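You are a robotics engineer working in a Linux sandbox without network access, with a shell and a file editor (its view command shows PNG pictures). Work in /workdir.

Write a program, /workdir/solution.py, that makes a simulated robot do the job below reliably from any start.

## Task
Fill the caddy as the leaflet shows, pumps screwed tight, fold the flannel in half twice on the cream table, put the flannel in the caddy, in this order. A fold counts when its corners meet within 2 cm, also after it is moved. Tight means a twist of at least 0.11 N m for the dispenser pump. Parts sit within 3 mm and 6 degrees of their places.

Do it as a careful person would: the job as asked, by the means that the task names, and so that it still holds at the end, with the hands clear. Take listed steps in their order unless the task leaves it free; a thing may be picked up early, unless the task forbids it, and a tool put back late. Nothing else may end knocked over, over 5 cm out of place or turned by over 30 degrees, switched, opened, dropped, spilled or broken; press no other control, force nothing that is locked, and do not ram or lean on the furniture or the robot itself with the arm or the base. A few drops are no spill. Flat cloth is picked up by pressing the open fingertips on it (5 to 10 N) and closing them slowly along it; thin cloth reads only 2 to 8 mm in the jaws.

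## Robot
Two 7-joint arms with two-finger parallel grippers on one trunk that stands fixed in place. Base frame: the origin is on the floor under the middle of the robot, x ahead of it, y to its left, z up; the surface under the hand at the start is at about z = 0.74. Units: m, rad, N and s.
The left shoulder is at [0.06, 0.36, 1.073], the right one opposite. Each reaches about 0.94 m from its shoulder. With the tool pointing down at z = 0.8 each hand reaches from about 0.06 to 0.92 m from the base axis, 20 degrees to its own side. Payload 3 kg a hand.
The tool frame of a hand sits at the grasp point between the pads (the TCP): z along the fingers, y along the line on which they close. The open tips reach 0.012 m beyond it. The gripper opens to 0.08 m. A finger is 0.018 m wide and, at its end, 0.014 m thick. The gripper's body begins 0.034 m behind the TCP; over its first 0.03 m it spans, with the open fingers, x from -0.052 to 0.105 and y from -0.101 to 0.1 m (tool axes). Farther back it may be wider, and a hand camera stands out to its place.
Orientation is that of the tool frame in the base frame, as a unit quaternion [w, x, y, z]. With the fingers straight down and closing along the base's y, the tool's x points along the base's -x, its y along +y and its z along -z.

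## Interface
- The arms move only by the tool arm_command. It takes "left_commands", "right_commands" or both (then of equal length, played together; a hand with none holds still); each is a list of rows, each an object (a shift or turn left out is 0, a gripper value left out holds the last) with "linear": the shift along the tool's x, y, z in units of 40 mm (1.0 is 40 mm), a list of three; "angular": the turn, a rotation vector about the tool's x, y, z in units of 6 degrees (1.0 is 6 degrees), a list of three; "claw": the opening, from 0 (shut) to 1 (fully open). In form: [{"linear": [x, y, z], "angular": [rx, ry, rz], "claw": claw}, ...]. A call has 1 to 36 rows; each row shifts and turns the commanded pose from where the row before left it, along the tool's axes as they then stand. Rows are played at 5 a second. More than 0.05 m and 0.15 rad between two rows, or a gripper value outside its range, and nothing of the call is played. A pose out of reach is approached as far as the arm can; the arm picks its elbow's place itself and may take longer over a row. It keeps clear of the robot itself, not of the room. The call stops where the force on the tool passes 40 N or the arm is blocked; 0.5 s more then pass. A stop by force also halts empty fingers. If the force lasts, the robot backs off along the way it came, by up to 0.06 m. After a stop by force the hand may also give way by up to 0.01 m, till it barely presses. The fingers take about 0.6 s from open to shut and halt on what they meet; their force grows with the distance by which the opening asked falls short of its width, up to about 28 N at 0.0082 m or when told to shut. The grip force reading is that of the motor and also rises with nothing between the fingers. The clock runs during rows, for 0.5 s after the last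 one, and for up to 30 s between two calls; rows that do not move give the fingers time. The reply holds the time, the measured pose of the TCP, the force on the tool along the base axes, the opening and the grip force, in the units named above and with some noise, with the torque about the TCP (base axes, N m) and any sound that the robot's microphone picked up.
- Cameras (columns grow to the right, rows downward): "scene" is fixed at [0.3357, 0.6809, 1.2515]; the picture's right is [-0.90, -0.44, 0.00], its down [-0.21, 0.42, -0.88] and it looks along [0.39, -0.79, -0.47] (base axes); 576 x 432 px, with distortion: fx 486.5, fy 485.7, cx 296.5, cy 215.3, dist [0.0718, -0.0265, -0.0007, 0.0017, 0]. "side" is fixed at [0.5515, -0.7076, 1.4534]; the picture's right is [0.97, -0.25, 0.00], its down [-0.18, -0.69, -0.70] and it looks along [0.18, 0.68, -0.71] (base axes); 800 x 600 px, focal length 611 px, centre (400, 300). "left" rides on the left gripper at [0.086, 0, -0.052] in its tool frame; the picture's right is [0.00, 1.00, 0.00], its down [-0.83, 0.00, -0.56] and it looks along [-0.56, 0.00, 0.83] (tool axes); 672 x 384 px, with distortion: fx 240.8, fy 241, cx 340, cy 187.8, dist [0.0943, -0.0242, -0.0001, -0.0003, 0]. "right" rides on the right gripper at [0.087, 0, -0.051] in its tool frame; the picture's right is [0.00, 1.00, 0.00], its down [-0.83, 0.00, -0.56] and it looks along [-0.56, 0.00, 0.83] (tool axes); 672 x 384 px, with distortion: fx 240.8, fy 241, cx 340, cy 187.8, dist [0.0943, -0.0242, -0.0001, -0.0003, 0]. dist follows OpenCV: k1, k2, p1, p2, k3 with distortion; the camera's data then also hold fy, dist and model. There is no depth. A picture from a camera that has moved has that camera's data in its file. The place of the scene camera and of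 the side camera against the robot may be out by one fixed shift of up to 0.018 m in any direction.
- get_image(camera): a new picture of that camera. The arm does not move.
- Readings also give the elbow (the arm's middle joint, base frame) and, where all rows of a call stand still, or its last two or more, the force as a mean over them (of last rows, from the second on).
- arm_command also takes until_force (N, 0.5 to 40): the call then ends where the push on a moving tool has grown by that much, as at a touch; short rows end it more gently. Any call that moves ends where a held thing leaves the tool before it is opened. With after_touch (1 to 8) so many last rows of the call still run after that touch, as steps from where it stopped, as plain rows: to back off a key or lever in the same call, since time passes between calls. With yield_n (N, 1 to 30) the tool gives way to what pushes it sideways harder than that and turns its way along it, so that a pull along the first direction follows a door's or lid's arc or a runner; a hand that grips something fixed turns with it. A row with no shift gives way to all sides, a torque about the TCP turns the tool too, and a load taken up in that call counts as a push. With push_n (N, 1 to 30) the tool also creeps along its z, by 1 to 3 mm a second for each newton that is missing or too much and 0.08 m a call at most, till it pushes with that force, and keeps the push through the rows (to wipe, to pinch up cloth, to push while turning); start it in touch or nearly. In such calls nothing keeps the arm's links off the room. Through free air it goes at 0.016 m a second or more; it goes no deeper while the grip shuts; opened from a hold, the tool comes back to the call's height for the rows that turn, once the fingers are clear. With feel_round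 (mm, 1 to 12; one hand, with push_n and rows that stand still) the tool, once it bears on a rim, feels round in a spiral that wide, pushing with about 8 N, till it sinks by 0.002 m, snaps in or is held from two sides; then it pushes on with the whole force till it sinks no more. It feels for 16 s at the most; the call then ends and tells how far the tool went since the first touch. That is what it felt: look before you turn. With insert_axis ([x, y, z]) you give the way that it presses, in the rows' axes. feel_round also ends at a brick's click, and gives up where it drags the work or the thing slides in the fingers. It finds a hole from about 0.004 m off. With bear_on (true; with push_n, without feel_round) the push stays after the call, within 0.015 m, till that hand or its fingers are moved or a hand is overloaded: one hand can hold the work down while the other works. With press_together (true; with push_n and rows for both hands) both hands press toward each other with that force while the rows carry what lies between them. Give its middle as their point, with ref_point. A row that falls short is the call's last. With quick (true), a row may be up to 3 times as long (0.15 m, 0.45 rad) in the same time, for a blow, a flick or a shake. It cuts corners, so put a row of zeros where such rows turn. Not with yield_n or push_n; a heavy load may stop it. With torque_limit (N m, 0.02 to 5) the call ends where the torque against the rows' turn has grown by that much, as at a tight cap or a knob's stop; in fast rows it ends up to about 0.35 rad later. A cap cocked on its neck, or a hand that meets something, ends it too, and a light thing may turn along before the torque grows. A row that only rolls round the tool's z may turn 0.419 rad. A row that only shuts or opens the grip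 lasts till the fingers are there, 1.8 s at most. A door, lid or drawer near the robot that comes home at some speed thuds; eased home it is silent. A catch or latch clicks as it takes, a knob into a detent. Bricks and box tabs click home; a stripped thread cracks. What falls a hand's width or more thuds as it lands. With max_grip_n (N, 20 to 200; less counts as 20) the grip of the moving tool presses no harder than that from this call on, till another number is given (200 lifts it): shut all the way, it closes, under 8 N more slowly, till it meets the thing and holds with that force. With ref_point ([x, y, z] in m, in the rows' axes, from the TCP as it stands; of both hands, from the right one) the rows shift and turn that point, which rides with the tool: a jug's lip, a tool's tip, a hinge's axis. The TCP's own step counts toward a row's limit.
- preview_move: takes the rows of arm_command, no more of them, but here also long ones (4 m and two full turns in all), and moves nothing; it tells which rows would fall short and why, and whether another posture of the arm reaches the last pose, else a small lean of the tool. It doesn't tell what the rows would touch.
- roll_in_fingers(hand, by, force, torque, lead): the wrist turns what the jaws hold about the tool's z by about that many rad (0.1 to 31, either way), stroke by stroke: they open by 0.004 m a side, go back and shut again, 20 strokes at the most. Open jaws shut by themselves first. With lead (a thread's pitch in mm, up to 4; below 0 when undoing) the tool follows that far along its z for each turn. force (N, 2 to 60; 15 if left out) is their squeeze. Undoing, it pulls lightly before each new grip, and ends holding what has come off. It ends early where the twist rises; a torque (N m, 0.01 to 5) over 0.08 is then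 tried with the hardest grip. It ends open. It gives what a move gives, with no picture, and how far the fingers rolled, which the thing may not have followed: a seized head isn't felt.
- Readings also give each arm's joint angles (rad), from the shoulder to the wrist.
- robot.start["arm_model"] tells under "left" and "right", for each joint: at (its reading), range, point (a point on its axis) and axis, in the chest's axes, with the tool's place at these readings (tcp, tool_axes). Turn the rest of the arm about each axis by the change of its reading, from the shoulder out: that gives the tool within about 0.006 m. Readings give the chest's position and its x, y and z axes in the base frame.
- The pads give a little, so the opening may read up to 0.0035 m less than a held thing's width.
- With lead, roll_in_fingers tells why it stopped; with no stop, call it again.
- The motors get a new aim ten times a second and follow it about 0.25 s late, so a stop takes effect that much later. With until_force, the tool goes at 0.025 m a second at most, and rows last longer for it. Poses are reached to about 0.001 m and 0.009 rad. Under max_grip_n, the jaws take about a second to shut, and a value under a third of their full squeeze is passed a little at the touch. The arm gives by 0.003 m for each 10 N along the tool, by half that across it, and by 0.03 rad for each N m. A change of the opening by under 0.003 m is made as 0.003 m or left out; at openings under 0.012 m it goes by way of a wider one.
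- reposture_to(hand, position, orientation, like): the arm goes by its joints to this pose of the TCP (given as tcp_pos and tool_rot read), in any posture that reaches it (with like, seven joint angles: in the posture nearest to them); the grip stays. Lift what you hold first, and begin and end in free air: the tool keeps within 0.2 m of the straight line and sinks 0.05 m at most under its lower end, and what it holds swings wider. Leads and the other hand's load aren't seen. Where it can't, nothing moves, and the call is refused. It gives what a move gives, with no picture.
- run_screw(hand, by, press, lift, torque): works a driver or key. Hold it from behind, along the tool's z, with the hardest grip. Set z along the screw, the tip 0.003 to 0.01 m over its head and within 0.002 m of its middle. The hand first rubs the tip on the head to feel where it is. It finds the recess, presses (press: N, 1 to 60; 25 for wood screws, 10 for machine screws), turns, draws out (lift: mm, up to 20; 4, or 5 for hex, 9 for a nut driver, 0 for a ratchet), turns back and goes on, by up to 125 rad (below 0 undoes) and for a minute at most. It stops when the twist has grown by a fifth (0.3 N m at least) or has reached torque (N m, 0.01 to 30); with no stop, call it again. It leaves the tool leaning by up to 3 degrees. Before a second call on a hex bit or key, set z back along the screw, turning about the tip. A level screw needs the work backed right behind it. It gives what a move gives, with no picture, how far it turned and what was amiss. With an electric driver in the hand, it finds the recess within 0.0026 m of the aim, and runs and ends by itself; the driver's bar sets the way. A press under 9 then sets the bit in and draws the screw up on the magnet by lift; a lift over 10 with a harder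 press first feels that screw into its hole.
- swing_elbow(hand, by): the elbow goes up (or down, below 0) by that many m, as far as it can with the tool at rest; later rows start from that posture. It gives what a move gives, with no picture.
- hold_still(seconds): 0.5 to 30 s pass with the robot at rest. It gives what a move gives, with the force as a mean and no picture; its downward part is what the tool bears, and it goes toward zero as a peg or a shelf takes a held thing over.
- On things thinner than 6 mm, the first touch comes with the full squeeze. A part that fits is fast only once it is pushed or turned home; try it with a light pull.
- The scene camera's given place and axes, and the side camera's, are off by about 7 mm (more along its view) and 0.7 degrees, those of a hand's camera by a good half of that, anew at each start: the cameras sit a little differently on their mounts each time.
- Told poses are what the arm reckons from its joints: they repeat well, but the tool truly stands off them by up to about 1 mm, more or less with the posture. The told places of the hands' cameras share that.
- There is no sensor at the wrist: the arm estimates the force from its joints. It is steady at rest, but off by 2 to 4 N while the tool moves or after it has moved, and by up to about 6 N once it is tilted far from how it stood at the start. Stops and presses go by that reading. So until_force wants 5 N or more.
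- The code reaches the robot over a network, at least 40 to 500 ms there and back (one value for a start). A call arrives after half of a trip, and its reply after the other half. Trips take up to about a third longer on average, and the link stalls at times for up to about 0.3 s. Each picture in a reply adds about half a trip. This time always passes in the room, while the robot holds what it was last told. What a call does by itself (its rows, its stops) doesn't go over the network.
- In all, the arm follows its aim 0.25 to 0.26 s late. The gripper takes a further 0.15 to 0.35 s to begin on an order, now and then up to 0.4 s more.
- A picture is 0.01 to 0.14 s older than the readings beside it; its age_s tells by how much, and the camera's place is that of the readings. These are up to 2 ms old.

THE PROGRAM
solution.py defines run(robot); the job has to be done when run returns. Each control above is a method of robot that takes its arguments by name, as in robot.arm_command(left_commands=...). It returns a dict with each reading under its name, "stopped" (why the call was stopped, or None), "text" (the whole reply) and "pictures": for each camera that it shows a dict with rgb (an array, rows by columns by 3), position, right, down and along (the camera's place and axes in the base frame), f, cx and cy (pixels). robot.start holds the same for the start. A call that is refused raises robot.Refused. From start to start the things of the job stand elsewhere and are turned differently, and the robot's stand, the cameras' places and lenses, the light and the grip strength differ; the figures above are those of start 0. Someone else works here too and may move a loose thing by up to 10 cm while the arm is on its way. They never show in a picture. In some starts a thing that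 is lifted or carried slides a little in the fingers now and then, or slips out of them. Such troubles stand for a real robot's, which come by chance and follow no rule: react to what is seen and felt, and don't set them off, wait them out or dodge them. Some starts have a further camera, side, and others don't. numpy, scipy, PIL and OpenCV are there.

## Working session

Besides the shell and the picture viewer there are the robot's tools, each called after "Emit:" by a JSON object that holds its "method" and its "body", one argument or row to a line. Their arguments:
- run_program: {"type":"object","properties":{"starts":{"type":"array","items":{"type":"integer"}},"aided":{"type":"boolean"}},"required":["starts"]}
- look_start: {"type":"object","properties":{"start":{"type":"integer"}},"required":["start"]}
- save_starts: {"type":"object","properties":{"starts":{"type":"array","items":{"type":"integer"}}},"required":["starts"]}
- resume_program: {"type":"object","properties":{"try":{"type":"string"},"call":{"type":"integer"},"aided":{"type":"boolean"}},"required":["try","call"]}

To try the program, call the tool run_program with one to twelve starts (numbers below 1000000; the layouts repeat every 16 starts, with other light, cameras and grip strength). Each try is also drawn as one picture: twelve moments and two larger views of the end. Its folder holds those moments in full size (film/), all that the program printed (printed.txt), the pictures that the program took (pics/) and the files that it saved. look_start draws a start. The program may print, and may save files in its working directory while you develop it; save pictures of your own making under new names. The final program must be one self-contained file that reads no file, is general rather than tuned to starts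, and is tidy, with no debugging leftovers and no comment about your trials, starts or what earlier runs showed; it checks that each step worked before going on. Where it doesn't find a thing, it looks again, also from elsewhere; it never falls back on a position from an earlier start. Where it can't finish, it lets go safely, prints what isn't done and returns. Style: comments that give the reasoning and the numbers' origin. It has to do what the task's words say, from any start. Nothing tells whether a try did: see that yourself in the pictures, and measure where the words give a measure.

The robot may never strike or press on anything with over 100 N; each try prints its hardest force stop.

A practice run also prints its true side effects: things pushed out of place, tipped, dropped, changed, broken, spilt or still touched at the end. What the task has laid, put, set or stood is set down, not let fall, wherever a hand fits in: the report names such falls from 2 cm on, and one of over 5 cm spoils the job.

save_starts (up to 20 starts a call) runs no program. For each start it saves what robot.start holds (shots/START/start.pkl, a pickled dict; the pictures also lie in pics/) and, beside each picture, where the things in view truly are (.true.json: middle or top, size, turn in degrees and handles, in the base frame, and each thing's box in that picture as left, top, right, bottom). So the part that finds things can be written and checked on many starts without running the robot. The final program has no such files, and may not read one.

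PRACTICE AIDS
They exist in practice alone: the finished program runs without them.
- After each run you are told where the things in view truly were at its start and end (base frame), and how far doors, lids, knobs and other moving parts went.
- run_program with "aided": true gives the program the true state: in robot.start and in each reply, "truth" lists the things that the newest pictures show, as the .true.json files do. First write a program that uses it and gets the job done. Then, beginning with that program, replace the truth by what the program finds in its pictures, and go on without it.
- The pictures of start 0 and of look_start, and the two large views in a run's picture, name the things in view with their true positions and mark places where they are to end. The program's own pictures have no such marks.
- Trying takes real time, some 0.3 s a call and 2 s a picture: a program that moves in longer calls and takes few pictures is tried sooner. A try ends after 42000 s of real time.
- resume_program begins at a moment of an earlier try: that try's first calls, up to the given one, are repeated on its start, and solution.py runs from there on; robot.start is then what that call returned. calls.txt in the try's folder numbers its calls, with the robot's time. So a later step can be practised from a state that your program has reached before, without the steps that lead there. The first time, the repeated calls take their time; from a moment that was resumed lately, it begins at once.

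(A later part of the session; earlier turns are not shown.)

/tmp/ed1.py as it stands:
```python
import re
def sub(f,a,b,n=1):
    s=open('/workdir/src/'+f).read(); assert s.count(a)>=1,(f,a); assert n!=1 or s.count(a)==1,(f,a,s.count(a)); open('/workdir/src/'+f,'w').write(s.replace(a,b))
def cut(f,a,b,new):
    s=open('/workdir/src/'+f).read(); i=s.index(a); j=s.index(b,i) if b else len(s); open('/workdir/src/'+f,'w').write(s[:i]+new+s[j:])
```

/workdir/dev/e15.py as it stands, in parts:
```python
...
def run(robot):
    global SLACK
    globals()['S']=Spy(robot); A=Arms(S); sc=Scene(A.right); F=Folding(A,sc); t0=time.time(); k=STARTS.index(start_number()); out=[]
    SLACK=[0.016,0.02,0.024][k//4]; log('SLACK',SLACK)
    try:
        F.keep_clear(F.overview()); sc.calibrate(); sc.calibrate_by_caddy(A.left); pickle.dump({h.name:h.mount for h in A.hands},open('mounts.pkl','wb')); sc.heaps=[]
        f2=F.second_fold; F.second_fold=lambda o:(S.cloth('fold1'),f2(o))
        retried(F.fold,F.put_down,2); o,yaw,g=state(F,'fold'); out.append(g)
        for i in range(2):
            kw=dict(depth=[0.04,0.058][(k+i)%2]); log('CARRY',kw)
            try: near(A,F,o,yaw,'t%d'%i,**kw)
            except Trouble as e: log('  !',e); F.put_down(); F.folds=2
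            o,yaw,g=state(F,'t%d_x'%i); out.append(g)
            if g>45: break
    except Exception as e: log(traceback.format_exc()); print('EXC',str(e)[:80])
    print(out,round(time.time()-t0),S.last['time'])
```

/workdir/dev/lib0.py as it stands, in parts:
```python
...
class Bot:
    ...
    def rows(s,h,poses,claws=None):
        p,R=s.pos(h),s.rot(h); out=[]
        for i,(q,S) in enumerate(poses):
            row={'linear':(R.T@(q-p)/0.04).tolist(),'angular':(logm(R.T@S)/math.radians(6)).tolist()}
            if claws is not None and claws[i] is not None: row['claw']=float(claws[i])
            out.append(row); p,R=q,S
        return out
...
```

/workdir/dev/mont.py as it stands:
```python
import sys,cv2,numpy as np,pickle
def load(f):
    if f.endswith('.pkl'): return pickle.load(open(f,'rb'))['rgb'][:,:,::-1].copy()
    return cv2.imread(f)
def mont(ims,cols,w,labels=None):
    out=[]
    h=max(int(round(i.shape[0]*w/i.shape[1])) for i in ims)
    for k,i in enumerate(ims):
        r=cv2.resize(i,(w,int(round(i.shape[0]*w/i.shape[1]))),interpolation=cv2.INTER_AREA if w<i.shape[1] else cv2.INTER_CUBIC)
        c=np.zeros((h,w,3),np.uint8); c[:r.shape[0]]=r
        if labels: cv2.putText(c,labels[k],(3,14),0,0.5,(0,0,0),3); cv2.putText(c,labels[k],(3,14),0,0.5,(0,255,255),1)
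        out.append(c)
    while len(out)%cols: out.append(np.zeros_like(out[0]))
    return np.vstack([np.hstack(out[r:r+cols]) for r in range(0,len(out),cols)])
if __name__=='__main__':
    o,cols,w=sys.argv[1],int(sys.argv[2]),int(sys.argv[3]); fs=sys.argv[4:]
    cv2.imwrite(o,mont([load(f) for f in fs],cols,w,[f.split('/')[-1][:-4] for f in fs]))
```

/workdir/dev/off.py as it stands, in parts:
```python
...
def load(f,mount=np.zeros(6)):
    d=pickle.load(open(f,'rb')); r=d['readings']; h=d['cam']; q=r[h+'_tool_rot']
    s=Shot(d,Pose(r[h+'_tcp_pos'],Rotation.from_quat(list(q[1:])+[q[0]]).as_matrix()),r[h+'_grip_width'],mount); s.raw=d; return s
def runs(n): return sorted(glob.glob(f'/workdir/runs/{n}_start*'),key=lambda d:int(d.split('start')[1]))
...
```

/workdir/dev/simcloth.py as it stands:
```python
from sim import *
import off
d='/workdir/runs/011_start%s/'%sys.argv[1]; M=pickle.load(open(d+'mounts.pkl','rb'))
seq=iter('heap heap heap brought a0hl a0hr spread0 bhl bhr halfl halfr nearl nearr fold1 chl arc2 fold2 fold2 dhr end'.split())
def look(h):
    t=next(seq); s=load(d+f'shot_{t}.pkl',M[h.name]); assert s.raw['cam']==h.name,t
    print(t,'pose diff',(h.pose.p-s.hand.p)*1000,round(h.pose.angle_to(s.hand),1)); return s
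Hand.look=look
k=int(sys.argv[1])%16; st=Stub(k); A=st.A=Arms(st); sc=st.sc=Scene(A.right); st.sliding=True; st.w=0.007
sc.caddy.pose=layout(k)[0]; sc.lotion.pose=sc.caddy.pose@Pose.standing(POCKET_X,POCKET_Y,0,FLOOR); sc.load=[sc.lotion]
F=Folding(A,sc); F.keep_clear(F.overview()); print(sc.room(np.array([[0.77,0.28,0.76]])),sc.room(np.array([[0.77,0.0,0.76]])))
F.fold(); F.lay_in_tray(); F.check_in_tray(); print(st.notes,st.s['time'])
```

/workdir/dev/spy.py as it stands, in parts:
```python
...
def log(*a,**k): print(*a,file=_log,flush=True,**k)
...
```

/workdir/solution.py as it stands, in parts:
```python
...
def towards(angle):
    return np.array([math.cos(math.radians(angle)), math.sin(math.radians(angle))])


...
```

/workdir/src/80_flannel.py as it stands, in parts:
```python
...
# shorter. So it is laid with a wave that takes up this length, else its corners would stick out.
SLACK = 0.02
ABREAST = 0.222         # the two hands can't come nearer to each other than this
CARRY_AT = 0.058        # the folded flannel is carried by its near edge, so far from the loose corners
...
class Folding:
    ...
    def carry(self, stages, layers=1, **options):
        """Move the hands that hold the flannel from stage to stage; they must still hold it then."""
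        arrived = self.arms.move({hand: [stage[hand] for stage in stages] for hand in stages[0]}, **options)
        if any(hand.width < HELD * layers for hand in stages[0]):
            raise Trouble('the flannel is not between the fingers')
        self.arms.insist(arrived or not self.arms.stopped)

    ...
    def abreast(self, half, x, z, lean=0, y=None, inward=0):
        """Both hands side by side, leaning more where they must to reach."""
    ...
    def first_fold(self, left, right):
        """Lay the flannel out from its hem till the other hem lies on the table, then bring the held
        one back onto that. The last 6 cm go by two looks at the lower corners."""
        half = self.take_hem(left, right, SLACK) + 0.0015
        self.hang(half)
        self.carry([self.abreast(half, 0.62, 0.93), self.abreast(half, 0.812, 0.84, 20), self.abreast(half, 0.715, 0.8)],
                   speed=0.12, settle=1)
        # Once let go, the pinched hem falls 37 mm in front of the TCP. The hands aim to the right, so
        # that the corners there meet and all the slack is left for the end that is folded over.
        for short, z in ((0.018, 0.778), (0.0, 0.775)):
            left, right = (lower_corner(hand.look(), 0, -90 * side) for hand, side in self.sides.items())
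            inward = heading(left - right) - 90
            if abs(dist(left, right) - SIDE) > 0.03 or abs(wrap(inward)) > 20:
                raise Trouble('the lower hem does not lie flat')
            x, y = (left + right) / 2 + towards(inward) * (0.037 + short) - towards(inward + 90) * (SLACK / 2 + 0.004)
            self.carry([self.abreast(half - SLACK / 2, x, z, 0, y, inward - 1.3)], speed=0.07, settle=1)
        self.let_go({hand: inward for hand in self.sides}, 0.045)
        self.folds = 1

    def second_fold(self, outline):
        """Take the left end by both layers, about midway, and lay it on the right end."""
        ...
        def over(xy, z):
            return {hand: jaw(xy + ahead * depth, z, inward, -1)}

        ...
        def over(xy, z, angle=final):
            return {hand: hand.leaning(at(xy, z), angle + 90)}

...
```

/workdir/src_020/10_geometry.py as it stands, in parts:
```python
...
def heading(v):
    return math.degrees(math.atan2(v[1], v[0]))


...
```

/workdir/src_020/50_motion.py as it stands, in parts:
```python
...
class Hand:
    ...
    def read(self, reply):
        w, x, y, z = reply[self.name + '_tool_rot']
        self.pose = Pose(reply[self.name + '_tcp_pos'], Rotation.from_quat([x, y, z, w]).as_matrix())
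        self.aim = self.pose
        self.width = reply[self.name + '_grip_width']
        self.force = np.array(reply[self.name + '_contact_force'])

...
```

```bash
cd /workdir; cat > /tmp/t5.py <<'EOF'
from off import *
import re
for d in runs(sys.argv[1]):
    L=open(d+'/log.txt').read()
    C=lambda t:[np.array(eval(m)) for m in re.findall(r'^'+t+r' cloth (\[\[.*\]\])',L,re.M)]
    if not C('fold'): print(d,'none'); continue
    f=C('fold')[-1]; o=np.argsort(-f[:,2]); f=f[o]; a=C('fold1')[-1][o]
    s='%3s %s L%4d%4d R%4d%4d yaw%3d |'%(d[23:],re.findall('SLACK (.*)',L)[0].ljust(5),*np.round((a[1]-a[0])[:2]*1000),*np.round((a[2]-a[3])[:2]*1000),round(heading(a[0]-a[3])-90))
    lc=np.array(re.findall(r'lower corner \[(.*)\]',L)[-1].split(),float); s+=' seen%4d%4d c3mv%3d%3d'%(*np.round((lc-a[3,:2])*1000),*np.round((f[3]-a[3])[:2]*1000))
    for m,dep in zip(re.findall(r'STATE \S+ (\[\[.*\]\]) z',L),['']+re.findall(r"'depth': 0.0(\d)",L)): s+=' ||'+dep+' '.join('%4d%4d'%tuple(x) for x in eval(m))
    print(s)
EOF
./py /tmp/t5.py 024
```

```text
  0 0.016 L  -4 -21 R  13  -5 yaw -1 | seen   0   2 c3mv -1  7 ||   5  -5    2  -7   10  -7 ||4  -7  -1  -10  -2    6  -6 ||5 -10   6  -14   3    5  -2
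  4 0.016 L  -3 -22 R   8  -5 yaw -1 | seen   0   5 c3mv -1  6 ||   1  -2   -3   3    7  -5 ||5  -3   1  -11   7    6  -5 ||4   0   1   -6   4   10  -5
  5 0.016 L  -4 -24 R   7  -4 yaw -1 | seen  -1   6 c3mv  0  6 ||  -1  -2   -5   0    6  -6 ||4  -3  -1  -10   0    7  -4 ||5  -5   0  -15   7    8  -3
 16 0.016 L  -5 -22 R  11  -7 yaw -1 | seen  -1   6 c3mv -2  8 ||   3  -2   -3   4   10  -8 ||5  -4  -3   -9  -2   10 -11 ||4  -7   3   -8   5    6  -6
 20 0.02  L   3 -25 R   4   1 yaw -2 | seen  -1   8 c3mv -1  7 ||   1   2    5   3    5  -2 ||4   8  -6    5   1    3   0 ||5  -4   1    5   5    9  -3
 21 0.02  L   0 -23 R  12  -4 yaw -1 | seen   0   4 c3mv -1  6 ||   3  -1    4   0   13  -9 ||5   2  -7    8  -6   27 -15 ||4   3  -9    7  -5   27 -15
 32 0.02  L  -1 -24 R  12  -3 yaw -1 | seen  -2   4 c3mv -1  8 ||   1  -2    2   0   11  -5 ||4  -4   0   -9   3    7  -5 ||5  -4  -2  -10   3   12 -10
 36 0.02  L  -3 -26 R  13  -7 yaw -1 | seen   1   0 c3mv -1  6 ||   2  -4   -2   2   13  -8 ||5   3  -2    0   4   16  -8 ||4  -3   2   -7   7    9  -7
 37 0.024 L  -3 -32 R  10  -2 yaw -1 | seen  -1   9 c3mv -1 10 ||   3  -4    4   2    9  -5 ||4   3  -4   -3   7    3   0 ||5   4  -6    9  -1   15  -7
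 48 0.024 L   0 -29 R  11  -3 yaw  0 | seen  -2  10 c3mv  0  6 ||  -2   0    0   5    9  -5 ||5  -9   0  -10   6    8 -10 ||4  -5   6   -7  10    7  -6
 52 0.024 L  -2 -32 R  14  -4 yaw -2 | seen   0   1 c3mv -1  6 ||   4  -4    6  -1   14  -6 ||4   7  -2    6   0   19  -5 ||5   6   3   15   4   30  -6
 53 0.024 L   0 -33 R  17  -7 yaw -2 | seen  -2  10 c3mv -1 10 ||  -1   3    2   3   15  -9 ||5  11   1   12   3   30 -11 ||4   5 -25    1 -13   11 -23
```

```bash
cd /workdir; cat > /tmp/t6.py <<'EOF'
from off import *
import re
for d in runs(sys.argv[1]):
    L=open(d+'/log.txt').read()
    C=lambda t:[np.array(eval(m)) for m in re.findall(r'^'+t+r' cloth (\[\[.*\]\])',L,re.M)]
    tag='fold' if C('fold') else 'over2'
    if not C(tag): continue
    f=C(tag)[-1]; o=np.argsort(-f[:,2]); a=(C('fold1') or C('over1'))[-1][o]
    lc=[np.array(x.split(),float) for x in re.findall(r'lower corner \[(.*)\]',L)][-3:-1]; t=C('  ')[-3][o]
    n=int(re.findall(r'^   cloth .*#(\d+)',L,re.M)[-2])
    R={int(l.split()[0][1:]):l for l in open(d+'/rows.txt')}
    P=lambda k:[np.array(eval(x)) for x in re.findall(r' p=(\[.*?\])',R[k])]
    pl,pr=P(n+1)
    # the pinch
    ks=[k for k in R if k<n and ' r' in R[k] and R[k].count(' p=')==2 and max(p[2] for p in P(k))<0.757]
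    k0=max(k for k in ks if float(re.findall(r' w=(\S+)',R[k])[0])>0.04); ql,qr=P(k0); sl,sr=P(max(ks))
    ss=sorted(glob.glob(d+'/shot_0*.pkl')); 
    tr=None
    for x in ss:
        s=pickle.load(open(x,'rb'))
        if s['readings']['time']<float(re.findall(r't=(\S+)',R[k0])[0]): tr=s
    c=np.array([x for x in (tr['readings']['truth']['things'] if isinstance(tr['readings']['truth'],dict) else tr['readings']['truth']) if x['name']=='flannel'][0]['own_corners'])[o]
    hem=[c[1],c[2]] if c[1,1]>c[2,1] else [c[2],c[1]]
    m=lambda v:'%4d%4d'%tuple(np.round(np.array(v)[:2]*1000))
    print(d[23:].rjust(3),'meas-true L',m(lc[0]-t[0,:2]),'R',m(lc[1]-t[3,:2]),'| B moved',m(a[0]-t[0]),m(a[3]-t[3]),'| fall L',m(a[1]-pl),'R',m(a[2]-pr),'| pinch L',m(hem[0]-sl),'R',m(hem[1]-sr),'w',re.findall(r' w=(\S+)',R[n+1]))
EOF
./py /tmp/t6.py 024; ./py /tmp/t6.py 020
```

```text
  0 meas-true L   -3   1 R    0   1 | B moved    1   1   -1   0 | fall L  -40  16 R  -24 -18 | pinch L  -35  18 R  -34 -24 w ['0.0042', '0.0042']
  4 meas-true L   -2  -1 R   -1   0 | B moved    0   0   -2  -1 | fall L  -40  16 R  -27 -19 | pinch L  -38  14 R  -30 -26 w ['0.0045', '0.0045']
  5 meas-true L   -5  -3 R   -2   2 | B moved    0   0   -2   0 | fall L  -39  15 R  -27 -19 | pinch L  -37  13 R  -29 -29 w ['0.0057', '0.004']
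 16 meas-true L    0   2 R    0   1 | B moved    0   0   -1   0 | fall L  -44  14 R  -25 -20 | pinch L  -36  14 R  -32 -27 w ['0.0042', '0.0042']
 20 meas-true L    0   0 R   -1   1 | B moved    1   1   -2  -1 | fall L  -34  15 R  -31 -12 | pinch L  -39  13 R  -31 -25 w ['0.0042', '0.0057']
 21 meas-true L   -2   1 R   -2   1 | B moved    0   0   -1   0 | fall L  -37  15 R  -21 -16 | pinch L  -37  13 R  -32 -25 w ['0.0043', '0.0043']
 32 meas-true L   -1   1 R   -1   1 | B moved    0   0   -1   0 | fall L  -39  15 R  -22 -15 | pinch L  -36  14 R  -32 -25 w ['0.004', '0.004']
 36 meas-true L   -1   1 R   -1   1 | B moved    0   1    0   0 | fall L  -41  13 R  -21 -19 | pinch L  -37  15 R  -32 -24 w ['0.0042', '0.0042']
 37 meas-true L   -1  -1 R   -3   4 | B moved    0   0   -3  -1 | fall L  -41  10 R  -23 -15 | pinch L  -38  11 R  -31 -24 w ['0.0042', '0.0042']
 48 meas-true L   -3  -1 R   -2   1 | B moved    0   0   -1   0 | fall L  -37  12 R  -23 -13 | pinch L  -34  18 R  -34 -16 w ['0.0042', '0.0057']
 52 meas-true L   -1   0 R   -2   2 | B moved    0   0   -2   0 | fall L  -39   9 R  -21 -13 | pinch L  -37  11 R  -32 -22 w ['0.004', '0.004']
 53 meas-true L   -1   1 R   -1   1 | B moved    0   1   -3  -1 | fall L  -37   8 R  -19 -17 | pinch L  -37   9 R  -32 -22 w ['0.0054', '0.0039']
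112 meas-true L    0   2 R   -1   3 | B moved    1   0   -7  -1 | fall L  -37  20 R  -31 -24 | pinch L  -36  23 R  -33 -32 w ['0.0042', '0.0044']
114 meas-true L    1   3 R   -4   3 | B moved    1   0   -6   0 | fall L  -40  23 R  -31 -20 | pinch L  -35  23 R  -33 -29 w ['0.0042', '0.0042']
115 meas-true L   -5  -2 R    0   0 | B moved    1   0   -7   0 | fall L  -38  21 R  -31 -18 | pinch L  -38  14 R  -23 -35 w ['0.0042', '0.0044']
120 meas-true L   -1   1 R   -3   4 | B moved    1   0   -4   0 | fall L  -40  23 R  -32 -19 | pinch L  -40  19 R  -29 -34 w ['0.0041', '0.0043']
121 meas-true L   -1   1 R   -2   2 | B moved    1  -1   -8  -1 | fall L  -38  25 R  -34 -19 | pinch L  -37  24 R  -32 -30 w ['0.0039', '0.0039']
122 meas-true L    1   2 R    0  -2 | B moved    1   0   -5  -1 | fall L  -39  24 R  -32 -19 | pinch L  -37  25 R  -33 -28 w ['0.0043', '0.0043']
123 meas-true L    3   5 R   -1   2 | B moved    1   0   -7  -1 | fall L  -40  20 R  -32 -20 | pinch L  -38  20 R  -31 -29 w ['0.0042', '0.0044']
```

```bash
cd /workdir; cat > /tmp/e.py <<'EOF'
exec(open('/tmp/ed1.py').read())
f='80_flannel.py'
cut(f,'        # Once let go, the pinched hem falls 37 mm','        for short, z in','''        # Once let go, the pinched hem falls 37 mm in front of the TCP.
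''')
sub(f,'''            x, y = (left + right) / 2 + towards(inward) * (0.037 + short) - towards(inward + 90) * (SLACK / 2 + 0.004)
            self.carry([self.abreast(half - SLACK / 2, x, z, 0, y, inward - 1.3)], speed=0.07, settle=1)
''','''            x, y = (left + right) / 2 + towards(inward) * (0.037 + short)
            self.carry([self.abreast(half, x, z, 0, y, inward + TURN)], speed=0.07, settle=1)
        # The slack is pushed in last, when the crease has settled square, and at the end that is folded over.
        x, y = [x, y] - towards(inward + 90) * SLACK / 2
        self.carry([self.abreast(half - SLACK / 2, x, z, 0, y, inward + TURN)], speed=0.04, settle=1)
''')
sub(f,'SLACK = 0.02\n','SLACK = 0.021\nTURN = 0.0\n')
s=open('/workdir/dev/e15.py').read()
s=s.replace("global SLACK","global SLACK,TURN").replace("SLACK=[0.016,0.02,0.024][k//4]; log('SLACK',SLACK)","TURN=[0,-1.5,-3][k//4]; log('SLACK',TURN)")
open('/workdir/dev/e15.py','w').write(s)
EOF
python3 /tmp/e.py; ./py dev/simcloth.py 0 | tail -1 | cut -c1-100 && cat src/[0-9]*.py dev/spy.py dev/e15.py > solution.py
```

```text
[('FAR', array([0.66, 0.08, 0.77]), 0.578, 119), ('FAR', array([0.66, 0.05, 0.77]), 0.592, 124), ('F
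```

Emit:
{"method": "run_program", "body": {
  "starts": [0,4,5,16,20,21,32,36,37,48,52,53],
  "aided": true
}}

```text
start 0: the program ran to its end; ended at 207 s after 115 calls; force stops 0; side effects: none; picture: runs/025_start0/film.png
truly, at the start (base frame, m): caddy middle [0.823, -0.261, 0.755], turned -95.0 degrees; hand wash bottle middle [0.597, -0.214, 0.789], turned -89.0 degrees; hand lotion bottle middle [0.65, -0.313, 0.789], turned -86.0 degrees; soap bar middle [0.634, -0.119, 0.771], turned -3.0 degrees; dispenser pump middle [0.641, -0.386, 0.805], turned -90.0 degrees; dispenser pump middle [0.641, -0.446, 0.805], turned -90.0 degrees; flannel middle [0.765, 0.273, 0.761], its own corners [[0.864, 0.297, 0.744], [0.808, 0.173, 0.743], [0.818, 0.22, 0.769], [0.692, 0.39, 0.743]], 31% lying open; cream table top [0.915, -0.02, 0.74], turned -90.0 degrees; caddy top [0.82, -0.292, 0.746], turned -95.0 degrees; pump holder middle [0.648, -0.416, 0.777], turned -90.0 degrees
truly, at the end (base frame, m): caddy middle [0.823, -0.261, 0.755], turned -95.0 degrees; hand wash bottle middle [0.597, -0.214, 0.789], turned -89.0 degrees; hand lotion bottle middle [0.65, -0.313, 0.789], turned -86.0 degrees; soap bar middle [0.634, -0.119, 0.771], turned -3.0 degrees; dispenser pump middle [0.641, -0.386, 0.805], turned -90.0 degrees; dispenser pump middle [0.641, -0.446, 0.805], turned -90.0 degrees; flannel middle [0.674, 0.085, 0.754], its own corners [[0.617, 0.026, 0.765], [0.613, 0.012, 0.745], [0.609, 0.033, 0.748], [0.602, 0.031, 0.743]], 26% lying open; cream table top [0.915, -0.02, 0.74], turned -90.0 degrees; caddy top [0.82, -0.292, 0.746], turned -95.0 degrees; pump holder middle [0.648, -0.416, 0.777], turned -90.0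 degrees
[26, 32, 22] 1803 206.7

start 4: the program ran to its end; ended at 209 s after 115 calls; force stops 0; side effects: none; picture: runs/025_start4/film.png
truly, at the start (base frame, m): caddy middle [0.851, -0.329, 0.755], turned -92.0 degrees; hand wash bottle middle [0.633, -0.181, 0.789], turned -79.0 degrees; hand lotion bottle middle [0.636, -0.295, 0.789], turned -102.0 degrees; soap bar middle [0.705, -0.157, 0.771], turned 8.0 degrees; dispenser pump middle [0.639, -0.427, 0.805], turned -108.0 degrees; dispenser pump middle [0.62, -0.484, 0.805], turned -108.0 degrees; flannel middle [0.765, 0.273, 0.761], its own corners [[0.864, 0.296, 0.744], [0.808, 0.173, 0.743], [0.818, 0.22, 0.769], [0.692, 0.39, 0.743]], 31% lying open; cream table top [0.915, -0.02, 0.74], turned -90.0 degrees; caddy top [0.85, -0.36, 0.746], turned -92.0 degrees; pump holder middle [0.636, -0.457, 0.777], turned -108.0 degrees
truly, at the end (base frame, m): caddy middle [0.851, -0.329, 0.755], turned -92.0 degrees; hand wash bottle middle [0.633, -0.181, 0.789], turned -79.0 degrees; hand lotion bottle middle [0.636, -0.295, 0.789], turned -102.0 degrees; soap bar middle [0.705, -0.157, 0.771], turned 8.0 degrees; dispenser pump middle [0.639, -0.427, 0.805], turned -108.0 degrees; dispenser pump middle [0.62, -0.484, 0.805], turned -108.0 degrees; flannel middle [0.68, 0.08, 0.752], its own corners [[0.608, 0.032, 0.759], [0.605, 0.02, 0.748], [0.622, 0.015, 0.748], [0.613, 0.018, 0.743]], 26% lying open; cream table top [0.915, -0.02, 0.74], turned -90.0 degrees; caddy top [0.85, -0.36, 0.746], turned -92.0 degrees; pump holder middle [0.636, -0.457, 0.777], turned -108.0 degrees
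[12, 20, 22] 1950 208.5

start 5: the program ran to its end; ended at 238 s after 115 calls; force stops 0; side effects: none; picture: runs/025_start5/film.png
truly, at the start (base frame, m): caddy middle [0.816, -0.211, 0.755], turned -87.0 degrees; hand wash bottle middle [0.613, -0.192, 0.789], turned -92.0 degrees; hand lotion bottle middle [0.647, -0.305, 0.789], turned -75.0 degrees; soap bar middle [0.597, -0.13, 0.771], turned 3.0 degrees; dispenser pump middle [0.677, -0.401, 0.805], turned -122.0 degrees; dispenser pump middle [0.645, -0.451, 0.805], turned -122.0 degrees; flannel middle [0.765, 0.273, 0.761], its own corners [[0.864, 0.296, 0.744], [0.808, 0.173, 0.743], [0.818, 0.22, 0.769], [0.692, 0.39, 0.743]], 31% lying open; cream table top [0.915, -0.02, 0.74], turned -90.0 degrees; caddy top [0.818, -0.242, 0.746], turned -87.0 degrees; pump holder middle [0.667, -0.43, 0.777], turned -122.0 degrees
truly, at the end (base frame, m): caddy middle [0.816, -0.211, 0.755], turned -87.0 degrees; hand wash bottle middle [0.613, -0.192, 0.789], turned -92.0 degrees; hand lotion bottle middle [0.647, -0.305, 0.789], turned -75.0 degrees; soap bar middle [0.597, -0.13, 0.771], turned 3.0 degrees; dispenser pump middle [0.677, -0.401, 0.805], turned -122.0 degrees; dispenser pump middle [0.645, -0.451, 0.805], turned -122.0 degrees; flannel middle [0.675, 0.078, 0.752], its own corners [[0.611, 0.024, 0.762], [0.609, 0.009, 0.75], [0.625, 0.001, 0.747], [0.616, 0.008, 0.743]], 26% lying open; cream table top [0.915, -0.02, 0.74], turned -90.0 degrees; caddy top [0.818, -0.242, 0.746], turned -87.0 degrees; pump holder middle [0.667, -0.43, 0.777], turned -122.0 degrees
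[15, 23, 27] 2138 237.9

start 16: the program ran to its end; ended at 246 s after 115 calls; force stops 0; side effects: none; picture: runs/025_start16/film.png
truly, at the start (base frame, m): caddy middle [0.823, -0.261, 0.755], turned -95.0 degrees; hand wash bottle middle [0.597, -0.214, 0.789], turned -89.0 degrees; hand lotion bottle middle [0.65, -0.313, 0.789], turned -86.0 degrees; soap bar middle [0.634, -0.119, 0.771], turned -3.0 degrees; dispenser pump middle [0.64, -0.386, 0.805], turned -90.0 degrees; dispenser pump middle [0.641, -0.446, 0.805], turned -90.0 degrees; flannel middle [0.765, 0.273, 0.761], its own corners [[0.864, 0.296, 0.744], [0.808, 0.173, 0.743], [0.818, 0.22, 0.769], [0.692, 0.39, 0.743]], 31% lying open; cream table top [0.915, -0.02, 0.74], turned -90.0 degrees; caddy top [0.82, -0.292, 0.746], turned -95.0 degrees; pump holder middle [0.648, -0.416, 0.777], turned -90.0 degrees
truly, at the end (base frame, m): caddy middle [0.823, -0.261, 0.755], turned -95.0 degrees; hand wash bottle middle [0.597, -0.214, 0.789], turned -89.0 degrees; hand lotion bottle middle [0.65, -0.313, 0.789], turned -86.0 degrees; soap bar middle [0.634, -0.119, 0.771], turned -3.0 degrees; dispenser pump middle [0.64, -0.386, 0.805], turned -90.0 degrees; dispenser pump middle [0.641, -0.446, 0.805], turned -90.0 degrees; flannel middle [0.688, 0.079, 0.753], its own corners [[0.625, 0.026, 0.764], [0.619, 0.017, 0.752], [0.622, 0.015, 0.746], [0.615, 0.021, 0.743]], 26% lying open; cream table top [0.915, -0.02, 0.74], turned -90.0 degrees; caddy top [0.82, -0.292, 0.746], turned -95.0 degrees; pump holder middle [0.648, -0.416, 0.777], turned -90.0 degrees
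[13, 13, 11] 2002 246.1

start 20: the program ran to its end; ended at 235 s after 116 calls; force stops 0; side effects: none; picture: runs/025_start20/film.png
truly, at the start (base frame, m): caddy middle [0.851, -0.329, 0.755], turned -92.0 degrees; hand wash bottle middle [0.633, -0.181, 0.789], turned -79.0 degrees; hand lotion bottle middle [0.636, -0.295, 0.789], turned -102.0 degrees; soap bar middle [0.705, -0.157, 0.771], turned 8.0 degrees; dispenser pump middle [0.639, -0.427, 0.805], turned -108.0 degrees; dispenser pump middle [0.62, -0.484, 0.805], turned -108.0 degrees; flannel middle [0.765, 0.273, 0.761], its own corners [[0.864, 0.296, 0.744], [0.808, 0.173, 0.743], [0.818, 0.22, 0.769], [0.692, 0.39, 0.743]], 31% lying open; cream table top [0.915, -0.02, 0.74], turned -90.0 degrees; caddy top [0.85, -0.36, 0.746], turned -92.0 degrees; pump holder middle [0.636, -0.457, 0.777], turned -108.0 degrees
truly, at the end (base frame, m): caddy middle [0.851, -0.329, 0.755], turned -92.0 degrees; hand wash bottle middle [0.633, -0.181, 0.789], turned -79.0 degrees; hand lotion bottle middle [0.636, -0.295, 0.789], turned -102.0 degrees; soap bar middle [0.705, -0.157, 0.771], turned 8.0 degrees; dispenser pump middle [0.639, -0.427, 0.805], turned -108.0 degrees; dispenser pump middle [0.62, -0.484, 0.805], turned -108.0 degrees; flannel middle [0.675, 0.078, 0.752], its own corners [[0.61, 0.024, 0.766], [0.61, 0.006, 0.754], [0.606, 0.016, 0.749], [0.608, 0.018, 0.743]], 26% lying open; cream table top [0.915, -0.02, 0.74], turned -90.0 degrees; caddy top [0.85, -0.36, 0.746], turned -92.0 degrees; pump holder middle [0.636, -0.457, 0.777], turned -108.0 degrees
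[22, 16, 18] 2083 235.1

start 21: the program ran to its end; ended at 217 s after 115 calls; force stops 0; side effects: none; picture: runs/025_start21/film.png
truly, at the start (base frame, m): caddy middle [0.816, -0.211, 0.755], turned -87.0 degrees; hand wash bottle middle [0.613, -0.192, 0.789], turned -92.0 degrees; hand lotion bottle middle [0.647, -0.305, 0.789], turned -75.0 degrees; soap bar middle [0.597, -0.13, 0.771], turned 3.0 degrees; dispenser pump middle [0.677, -0.401, 0.805], turned -122.0 degrees; dispenser pump middle [0.645, -0.451, 0.805], turned -122.0 degrees; flannel middle [0.765, 0.273, 0.761], its own corners [[0.864, 0.296, 0.744], [0.808, 0.173, 0.743], [0.818, 0.22, 0.769], [0.692, 0.39, 0.743]], 31% lying open; cream table top [0.915, -0.02, 0.74], turned -90.0 degrees; caddy top [0.818, -0.242, 0.746], turned -87.0 degrees; pump holder middle [0.667, -0.43, 0.777], turned -122.0 degrees
truly, at the end (base frame, m): caddy middle [0.816, -0.211, 0.755], turned -87.0 degrees; hand wash bottle middle [0.613, -0.192, 0.789], turned -92.0 degrees; hand lotion bottle middle [0.647, -0.305, 0.789], turned -75.0 degrees; soap bar middle [0.597, -0.13, 0.771], turned 3.0 degrees; dispenser pump middle [0.677, -0.401, 0.805], turned -122.0 degrees; dispenser pump middle [0.645, -0.451, 0.805], turned -122.0 degrees; flannel middle [0.676, 0.077, 0.752], its own corners [[0.612, 0.026, 0.767], [0.61, 0.011, 0.753], [0.606, 0.013, 0.748], [0.609, 0.013, 0.743]], 26% lying open; cream table top [0.915, -0.02, 0.74], turned -90.0 degrees; caddy top [0.818, -0.242, 0.746], turned -87.0 degrees; pump holder middle [0.667, -0.43, 0.777], turned -122.0 degrees
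[16, 16, 15] 1961 217.0

start 32: the program ran to its end; ended at 240 s after 115 calls; force stops 0; side effects: none; picture: runs/025_start32/film.png
truly, at the start (base frame, m): caddy middle [0.823, -0.261, 0.755], turned -95.0 degrees; hand wash bottle middle [0.597, -0.214, 0.789], turned -89.0 degrees; hand lotion bottle middle [0.65, -0.313, 0.789], turned -86.0 degrees; soap bar middle [0.634, -0.119, 0.771], turned -3.0 degrees; dispenser pump middle [0.64, -0.386, 0.805], turned -90.0 degrees; dispenser pump middle [0.641, -0.446, 0.805], turned -90.0 degrees; flannel middle [0.765, 0.273, 0.761], its own corners [[0.864, 0.296, 0.744], [0.808, 0.173, 0.743], [0.818, 0.22, 0.769], [0.692, 0.39, 0.743]], 31% lying open; cream table top [0.915, -0.02, 0.74], turned -90.0 degrees; caddy top [0.82, -0.292, 0.746], turned -95.0 degrees; pump holder middle [0.648, -0.416, 0.777], turned -90.0 degrees
truly, at the end (base frame, m): caddy middle [0.823, -0.261, 0.755], turned -95.0 degrees; hand wash bottle middle [0.597, -0.214, 0.789], turned -89.0 degrees; hand lotion bottle middle [0.65, -0.313, 0.789], turned -86.0 degrees; soap bar middle [0.634, -0.119, 0.771], turned -3.0 degrees; dispenser pump middle [0.64, -0.386, 0.805], turned -90.0 degrees; dispenser pump middle [0.641, -0.446, 0.805], turned -90.0 degrees; flannel middle [0.68, 0.084, 0.756], its own corners [[0.617, 0.028, 0.771], [0.614, 0.016, 0.752], [0.622, 0.028, 0.747], [0.62, 0.056, 0.743]], 25% lying open; cream table top [0.915, -0.02, 0.74], turned -90.0 degrees; caddy top [0.82, -0.292, 0.746], turned -95.0 degrees; pump holder middle [0.648, -0.416, 0.777], turned -90.0 degrees
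[22, 19, 40] 2217 239.8

start 36: the program ran to its end; ended at 223 s after 115 calls; force stops 0; side effects: none; picture: runs/025_start36/film.png
truly, at the start (base frame, m): caddy middle [0.851, -0.329, 0.755], turned -92.0 degrees; hand wash bottle middle [0.633, -0.181, 0.789], turned -79.0 degrees; hand lotion bottle middle [0.636, -0.295, 0.789], turned -102.0 degrees; soap bar middle [0.705, -0.157, 0.771], turned 8.0 degrees; dispenser pump middle [0.639, -0.427, 0.805], turned -108.0 degrees; dispenser pump middle [0.62, -0.484, 0.805], turned -108.0 degrees; flannel middle [0.765, 0.273, 0.761], its own corners [[0.864, 0.296, 0.744], [0.808, 0.173, 0.743], [0.818, 0.22, 0.769], [0.692, 0.39, 0.743]], 31% lying open; cream table top [0.915, -0.02, 0.74], turned -90.0 degrees; caddy top [0.85, -0.36, 0.746], turned -92.0 degrees; pump holder middle [0.636, -0.457, 0.777], turned -108.0 degrees
truly, at the end (base frame, m): caddy middle [0.851, -0.329, 0.755], turned -92.0 degrees; hand wash bottle middle [0.633, -0.181, 0.789], turned -79.0 degrees; hand lotion bottle middle [0.636, -0.295, 0.789], turned -102.0 degrees; soap bar middle [0.705, -0.157, 0.771], turned 8.0 degrees; dispenser pump middle [0.639, -0.427, 0.805], turned -108.0 degrees; dispenser pump middle [0.62, -0.484, 0.805], turned -108.0 degrees; flannel middle [0.675, 0.08, 0.752], its own corners [[0.608, 0.033, 0.764], [0.605, 0.019, 0.754], [0.605, 0.022, 0.749], [0.595, 0.026, 0.743]], 26% lying open; cream table top [0.915, -0.02, 0.74], turned -90.0 degrees; caddy top [0.85, -0.36, 0.746], turned -92.0 degrees; pump holder middle [0.636, -0.457, 0.777], turned -108.0 degrees
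[16, 14, 15] 1949 223.0

start 37: the program ran to its end; ended at 96 s after 47 calls; force stops 0; side effects: none; picture: runs/025_start37/film.png
truly, at the start (base frame, m): caddy middle [0.816, -0.211, 0.755], turned -87.0 degrees; hand wash bottle middle [0.613, -0.192, 0.789], turned -92.0 degrees; hand lotion bottle middle [0.647, -0.305, 0.789], turned -75.0 degrees; soap bar middle [0.597, -0.13, 0.771], turned 3.0 degrees; dispenser pump middle [0.677, -0.401, 0.805], turned -122.0 degrees; dispenser pump middle [0.645, -0.451, 0.805], turned -122.0 degrees; flannel middle [0.765, 0.273, 0.761], its own corners [[0.864, 0.296, 0.744], [0.808, 0.173, 0.743], [0.818, 0.22, 0.769], [0.692, 0.39, 0.743]], 31% lying open; cream table top [0.915, -0.02, 0.74], turned -90.0 degrees; caddy top [0.818, -0.242, 0.746], turned -87.0 degrees; pump holder middle [0.667, -0.43, 0.777], turned -122.0 degrees
truly, at the end (base frame, m): caddy middle [0.816, -0.211, 0.755], turned -87.0 degrees; hand wash bottle middle [0.613, -0.192, 0.789], turned -92.0 degrees; hand lotion bottle middle [0.647, -0.305, 0.789], turned -75.0 degrees; soap bar middle [0.597, -0.13, 0.771], turned 3.0 degrees; dispenser pump middle [0.677, -0.401, 0.805], turned -122.0 degrees; dispenser pump middle [0.645, -0.451, 0.805], turned -122.0 degrees; flannel middle [0.792, 0.12, 0.747], its own corners [[0.822, 0.254, 0.762], [0.629, 0.205, 0.743], [0.741, 0.131, 0.743], [0.863, -0.006, 0.743]], 64% lying open; cream table top [0.915, -0.02, 0.74], turned -90.0 degrees; caddy top [0.818, -0.242, 0.746], turned -87.0 degrees
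Trying again: an arm fell short of its aim
EXC an arm fell short of its aim
[] 586 95.8

start 48: the program ran to its end; ended at 232 s after 116 calls; force stops 0; side effects: none; picture: runs/025_start48/film.png
truly, at the start (base frame, m): caddy middle [0.823, -0.261, 0.755], turned -95.0 degrees; hand wash bottle middle [0.597, -0.214, 0.789], turned -89.0 degrees; hand lotion bottle middle [0.65, -0.313, 0.789], turned -86.0 degrees; soap bar middle [0.634, -0.119, 0.771], turned -3.0 degrees; dispenser pump middle [0.64, -0.386, 0.805], turned -90.0 degrees; dispenser pump middle [0.641, -0.446, 0.805], turned -90.0 degrees; flannel middle [0.765, 0.273, 0.761], its own corners [[0.864, 0.296, 0.744], [0.808, 0.173, 0.743], [0.818, 0.22, 0.769], [0.692, 0.39, 0.743]], 31% lying open; cream table top [0.915, -0.02, 0.74], turned -90.0 degrees; caddy top [0.82, -0.292, 0.746], turned -95.0 degrees; pump holder middle [0.648, -0.416, 0.777], turned -90.0 degrees
truly, at the end (base frame, m): caddy middle [0.823, -0.261, 0.755], turned -95.0 degrees; hand wash bottle middle [0.597, -0.214, 0.789], turned -89.0 degrees; hand lotion bottle middle [0.65, -0.313, 0.789], turned -86.0 degrees; soap bar middle [0.634, -0.119, 0.771], turned -3.0 degrees; dispenser pump middle [0.64, -0.386, 0.805], turned -90.0 degrees; dispenser pump middle [0.641, -0.446, 0.805], turned -90.0 degrees; flannel middle [0.681, 0.081, 0.752], its own corners [[0.613, 0.034, 0.766], [0.61, 0.019, 0.749], [0.611, 0.022, 0.744], [0.605, 0.03, 0.743]], 27% lying open; cream table top [0.915, -0.02, 0.74], turned -90.0 degrees; caddy top [0.82, -0.292, 0.746], turned -95.0 degrees; pump holder middle [0.648, -0.416, 0.777], turned -90.0 degrees
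[18, 19, 15] 2019 232.2

start 52: the program ran to its end; ended at 223 s after 128 calls; force stops 0; side effects: none; picture: runs/025_start52/film.png
truly, at the start (base frame, m): caddy middle [0.851, -0.329, 0.755], turned -92.0 degrees; hand wash bottle middle [0.633, -0.181, 0.789], turned -79.0 degrees; hand lotion bottle middle [0.636, -0.295, 0.789], turned -102.0 degrees; soap bar middle [0.705, -0.157, 0.771], turned 8.0 degrees; dispenser pump middle [0.639, -0.427, 0.805], turned -108.0 degrees; dispenser pump middle [0.62, -0.484, 0.805], turned -108.0 degrees; flannel middle [0.765, 0.273, 0.761], its own corners [[0.864, 0.296, 0.744], [0.808, 0.173, 0.743], [0.818, 0.22, 0.769], [0.692, 0.39, 0.743]], 31% lying open; cream table top [0.915, -0.02, 0.74], turned -90.0 degrees; caddy top [0.85, -0.36, 0.746], turned -92.0 degrees; pump holder middle [0.636, -0.457, 0.777], turned -108.0 degrees
truly, at the end (base frame, m): caddy middle [0.851, -0.329, 0.755], turned -92.0 degrees; hand wash bottle middle [0.633, -0.181, 0.789], turned -79.0 degrees; hand lotion bottle middle [0.636, -0.295, 0.789], turned -102.0 degrees; soap bar middle [0.705, -0.157, 0.771], turned 8.0 degrees; dispenser pump middle [0.639, -0.427, 0.805], turned -108.0 degrees; dispenser pump middle [0.62, -0.484, 0.805], turned -108.0 degrees; flannel middle [0.681, 0.078, 0.752], its own corners [[0.62, 0.008, 0.755], [0.604, 0.032, 0.754], [0.614, 0.018, 0.743], [0.615, 0.012, 0.748]], 28% lying open; cream table top [0.915, -0.02, 0.74], turned -90.0 degrees; caddy top [0.85, -0.36, 0.746], turned -92.0 degrees; pump holder middle [0.636, -0.457, 0.777], turned -108.0 degrees
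[19, 27, 29] 2067 223.0

start 53: the program ran to its end; ended at 266 s after 116 calls; force stops 0; side effects: none; picture: runs/025_start53/film.png
truly, at the start (base frame, m): caddy middle [0.816, -0.211, 0.755], turned -87.0 degrees; hand wash bottle middle [0.613, -0.192, 0.789], turned -92.0 degrees; hand lotion bottle middle [0.647, -0.305, 0.789], turned -75.0 degrees; soap bar middle [0.597, -0.13, 0.771], turned 3.0 degrees; dispenser pump middle [0.677, -0.401, 0.805], turned -122.0 degrees; dispenser pump middle [0.645, -0.451, 0.805], turned -122.0 degrees; flannel middle [0.765, 0.273, 0.761], its own corners [[0.864, 0.296, 0.744], [0.808, 0.173, 0.743], [0.818, 0.22, 0.769], [0.692, 0.39, 0.743]], 31% lying open; cream table top [0.915, -0.02, 0.74], turned -90.0 degrees; caddy top [0.818, -0.242, 0.746], turned -87.0 degrees; pump holder middle [0.667, -0.43, 0.777], turned -122.0 degrees
truly, at the end (base frame, m): caddy middle [0.816, -0.211, 0.755], turned -87.0 degrees; hand wash bottle middle [0.613, -0.192, 0.789], turned -92.0 degrees; hand lotion bottle middle [0.647, -0.305, 0.789], turned -75.0 degrees; soap bar middle [0.597, -0.13, 0.771], turned 3.0 degrees; dispenser pump middle [0.677, -0.401, 0.805], turned -122.0 degrees; dispenser pump middle [0.645, -0.451, 0.805], turned -122.0 degrees; flannel middle [0.684, 0.079, 0.755], its own corners [[0.622, 0.024, 0.761], [0.619, 0.008, 0.747], [0.614, 0.03, 0.746], [0.611, 0.039, 0.743]], 26% lying open; cream table top [0.915, -0.02, 0.74], turned -90.0 degrees; caddy top [0.818, -0.242, 0.746], turned -87.0 degrees; pump holder middle [0.667, -0.43, 0.777], turned -122.0 degrees
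[23, 22, 32] 2374 265.9
```

```bash
cd /workdir; ./py /tmp/t5.py 025; ./py /tmp/t6.py 025 | cut -c1-100
```

```text
  0 0     L  -5 -11 R   0  -1 yaw  0 | seen   0  -1 c3mv -1  6 ||   2  -9    0 -26   -1  -2 ||4  12 -17   10 -31    3  -8 ||5  15  -5   11 -19    7   2
  4 0     L  -4 -15 R   4  -1 yaw  0 | seen   0   2 c3mv -1 -1 ||  -1   6   -3  -6    3  -2 ||5 -12  12  -14   0    4   0 ||4  -6  13   -8   1    9  -2
  5 0     L  -2 -13 R   4  -4 yaw  0 | seen  -3  10 c3mv -2  4 ||  -2   9   -2  -5    2  -5 ||4  -2  14   -4   1    9  -6 ||5  -5  16   -7   1    9  -7
 16 0     L  -2 -12 R   4  -2 yaw  1 | seen  -1   6 c3mv -1  3 ||   2   5    1  -8    3  -4 ||5   7   6    1  -5    6  -4 ||4  10   5    4  -4    7  -6
 20 -1.5  L   3 -10 R   0   1 yaw -1 | seen  -1   8 c3mv -1  3 ||   0   6    7 -15   -1   0 ||4  10   5    9 -12    8  -1 ||5   2   6    2 -12   -2  -2
 21 -1.5  L   1 -10 R  -2  -1 yaw  0 | seen   0   0 c3mv  0 -4 ||   0  10    0  -6   -4  -1 ||5  -6  15   -8  -1   -8   3 ||4   2  13    1  -2   -3   0
 32 -1.5  L  -4 -14 R   2  -3 yaw  0 | seen   1   1 c3mv -1  5 ||   2  -9    0 -22    2  -4 ||4   5  -3    7 -17   12  -8 ||5  -1 -28   -4 -40    4 -28
 36 -1.5  L   2  -9 R   0   0 yaw  0 | seen  -2   6 c3mv -1  2 ||   2   6    6  -9   -1  -1 ||5   4   7    4  -7    2   1 ||4  12   9   11  -5   11  -2
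/workdir/runs/025_start37 none
 48 -3    L   5  -9 R  -2   1 yaw  0 | seen  -2   5 c3mv  0  4 ||  -1   7    3 -11   -3   1 ||5   4   4    5 -15   -1  -5 ||4   7   5    7 -10    7  -7
 52 -3    L   7  -9 R   1  -2 yaw -3 | seen   0   4 c3mv -2 -1 ||   2   6   12 -10    1  -2 ||4  -7  10   11 -10    2  -3 ||5 -11  13    7  -9    2  -6
 53 -3    L   3 -13 R   3  -2 yaw -1 | seen  -1   4 c3mv -1  5 ||   2  -3    6 -22    2  -2 ||5   8  -1    8 -21    5  -3 ||4  11 -15    7 -31    3  -9
  0 meas-true L   -4  -1 R   -1   2 | B moved    1   1    0   0 | fall L  -38   3 R  -36 -17 | pinch
  4 meas-true L   -4  -6 R   -1  -1 | B moved    0   0   -1   0 | fall L  -37   3 R  -33 -13 | pinch
  5 meas-true L   -6  -4 R   -2   1 | B moved    0   1   -1   0 | fall L  -34   4 R  -32 -18 | pinch
 16 meas-true L   -4  -5 R   -1   0 | B moved    0   0    0   0 | fall L  -36   4 R  -32 -15 | pinch
 20 meas-true L    1   0 R    0   0 | B moved    0   0   -2   0 | fall L  -38   5 R  -35 -14 | pinch
 21 meas-true L   -3   0 R   -4   3 | B moved    0   1   -1   0 | fall L  -36   3 R  -34 -16 | pinch
 32 meas-true L   -5  -7 R   -2   1 | B moved    1   0   -1   0 | fall L  -38   3 R  -31 -16 | pinch
 36 meas-true L   -1   1 R    0  -1 | B moved    0   0   -1   0 | fall L  -38   6 R  -35 -14 | pinch
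 48 meas-true L   -2  -1 R   -2   1 | B moved    0   0   -2   0 | fall L  -36   6 R  -32 -14 | pinch
 52 meas-true L    1   2 R   -2   3 | B moved    0  -1   -7   1 | fall L  -37   3 R  -36 -17 | pinch
 53 meas-true L   -2  -1 R    2  -2 | B moved    0   0   -1   0 | fall L  -38   3 R  -31 -16 | pinch
```

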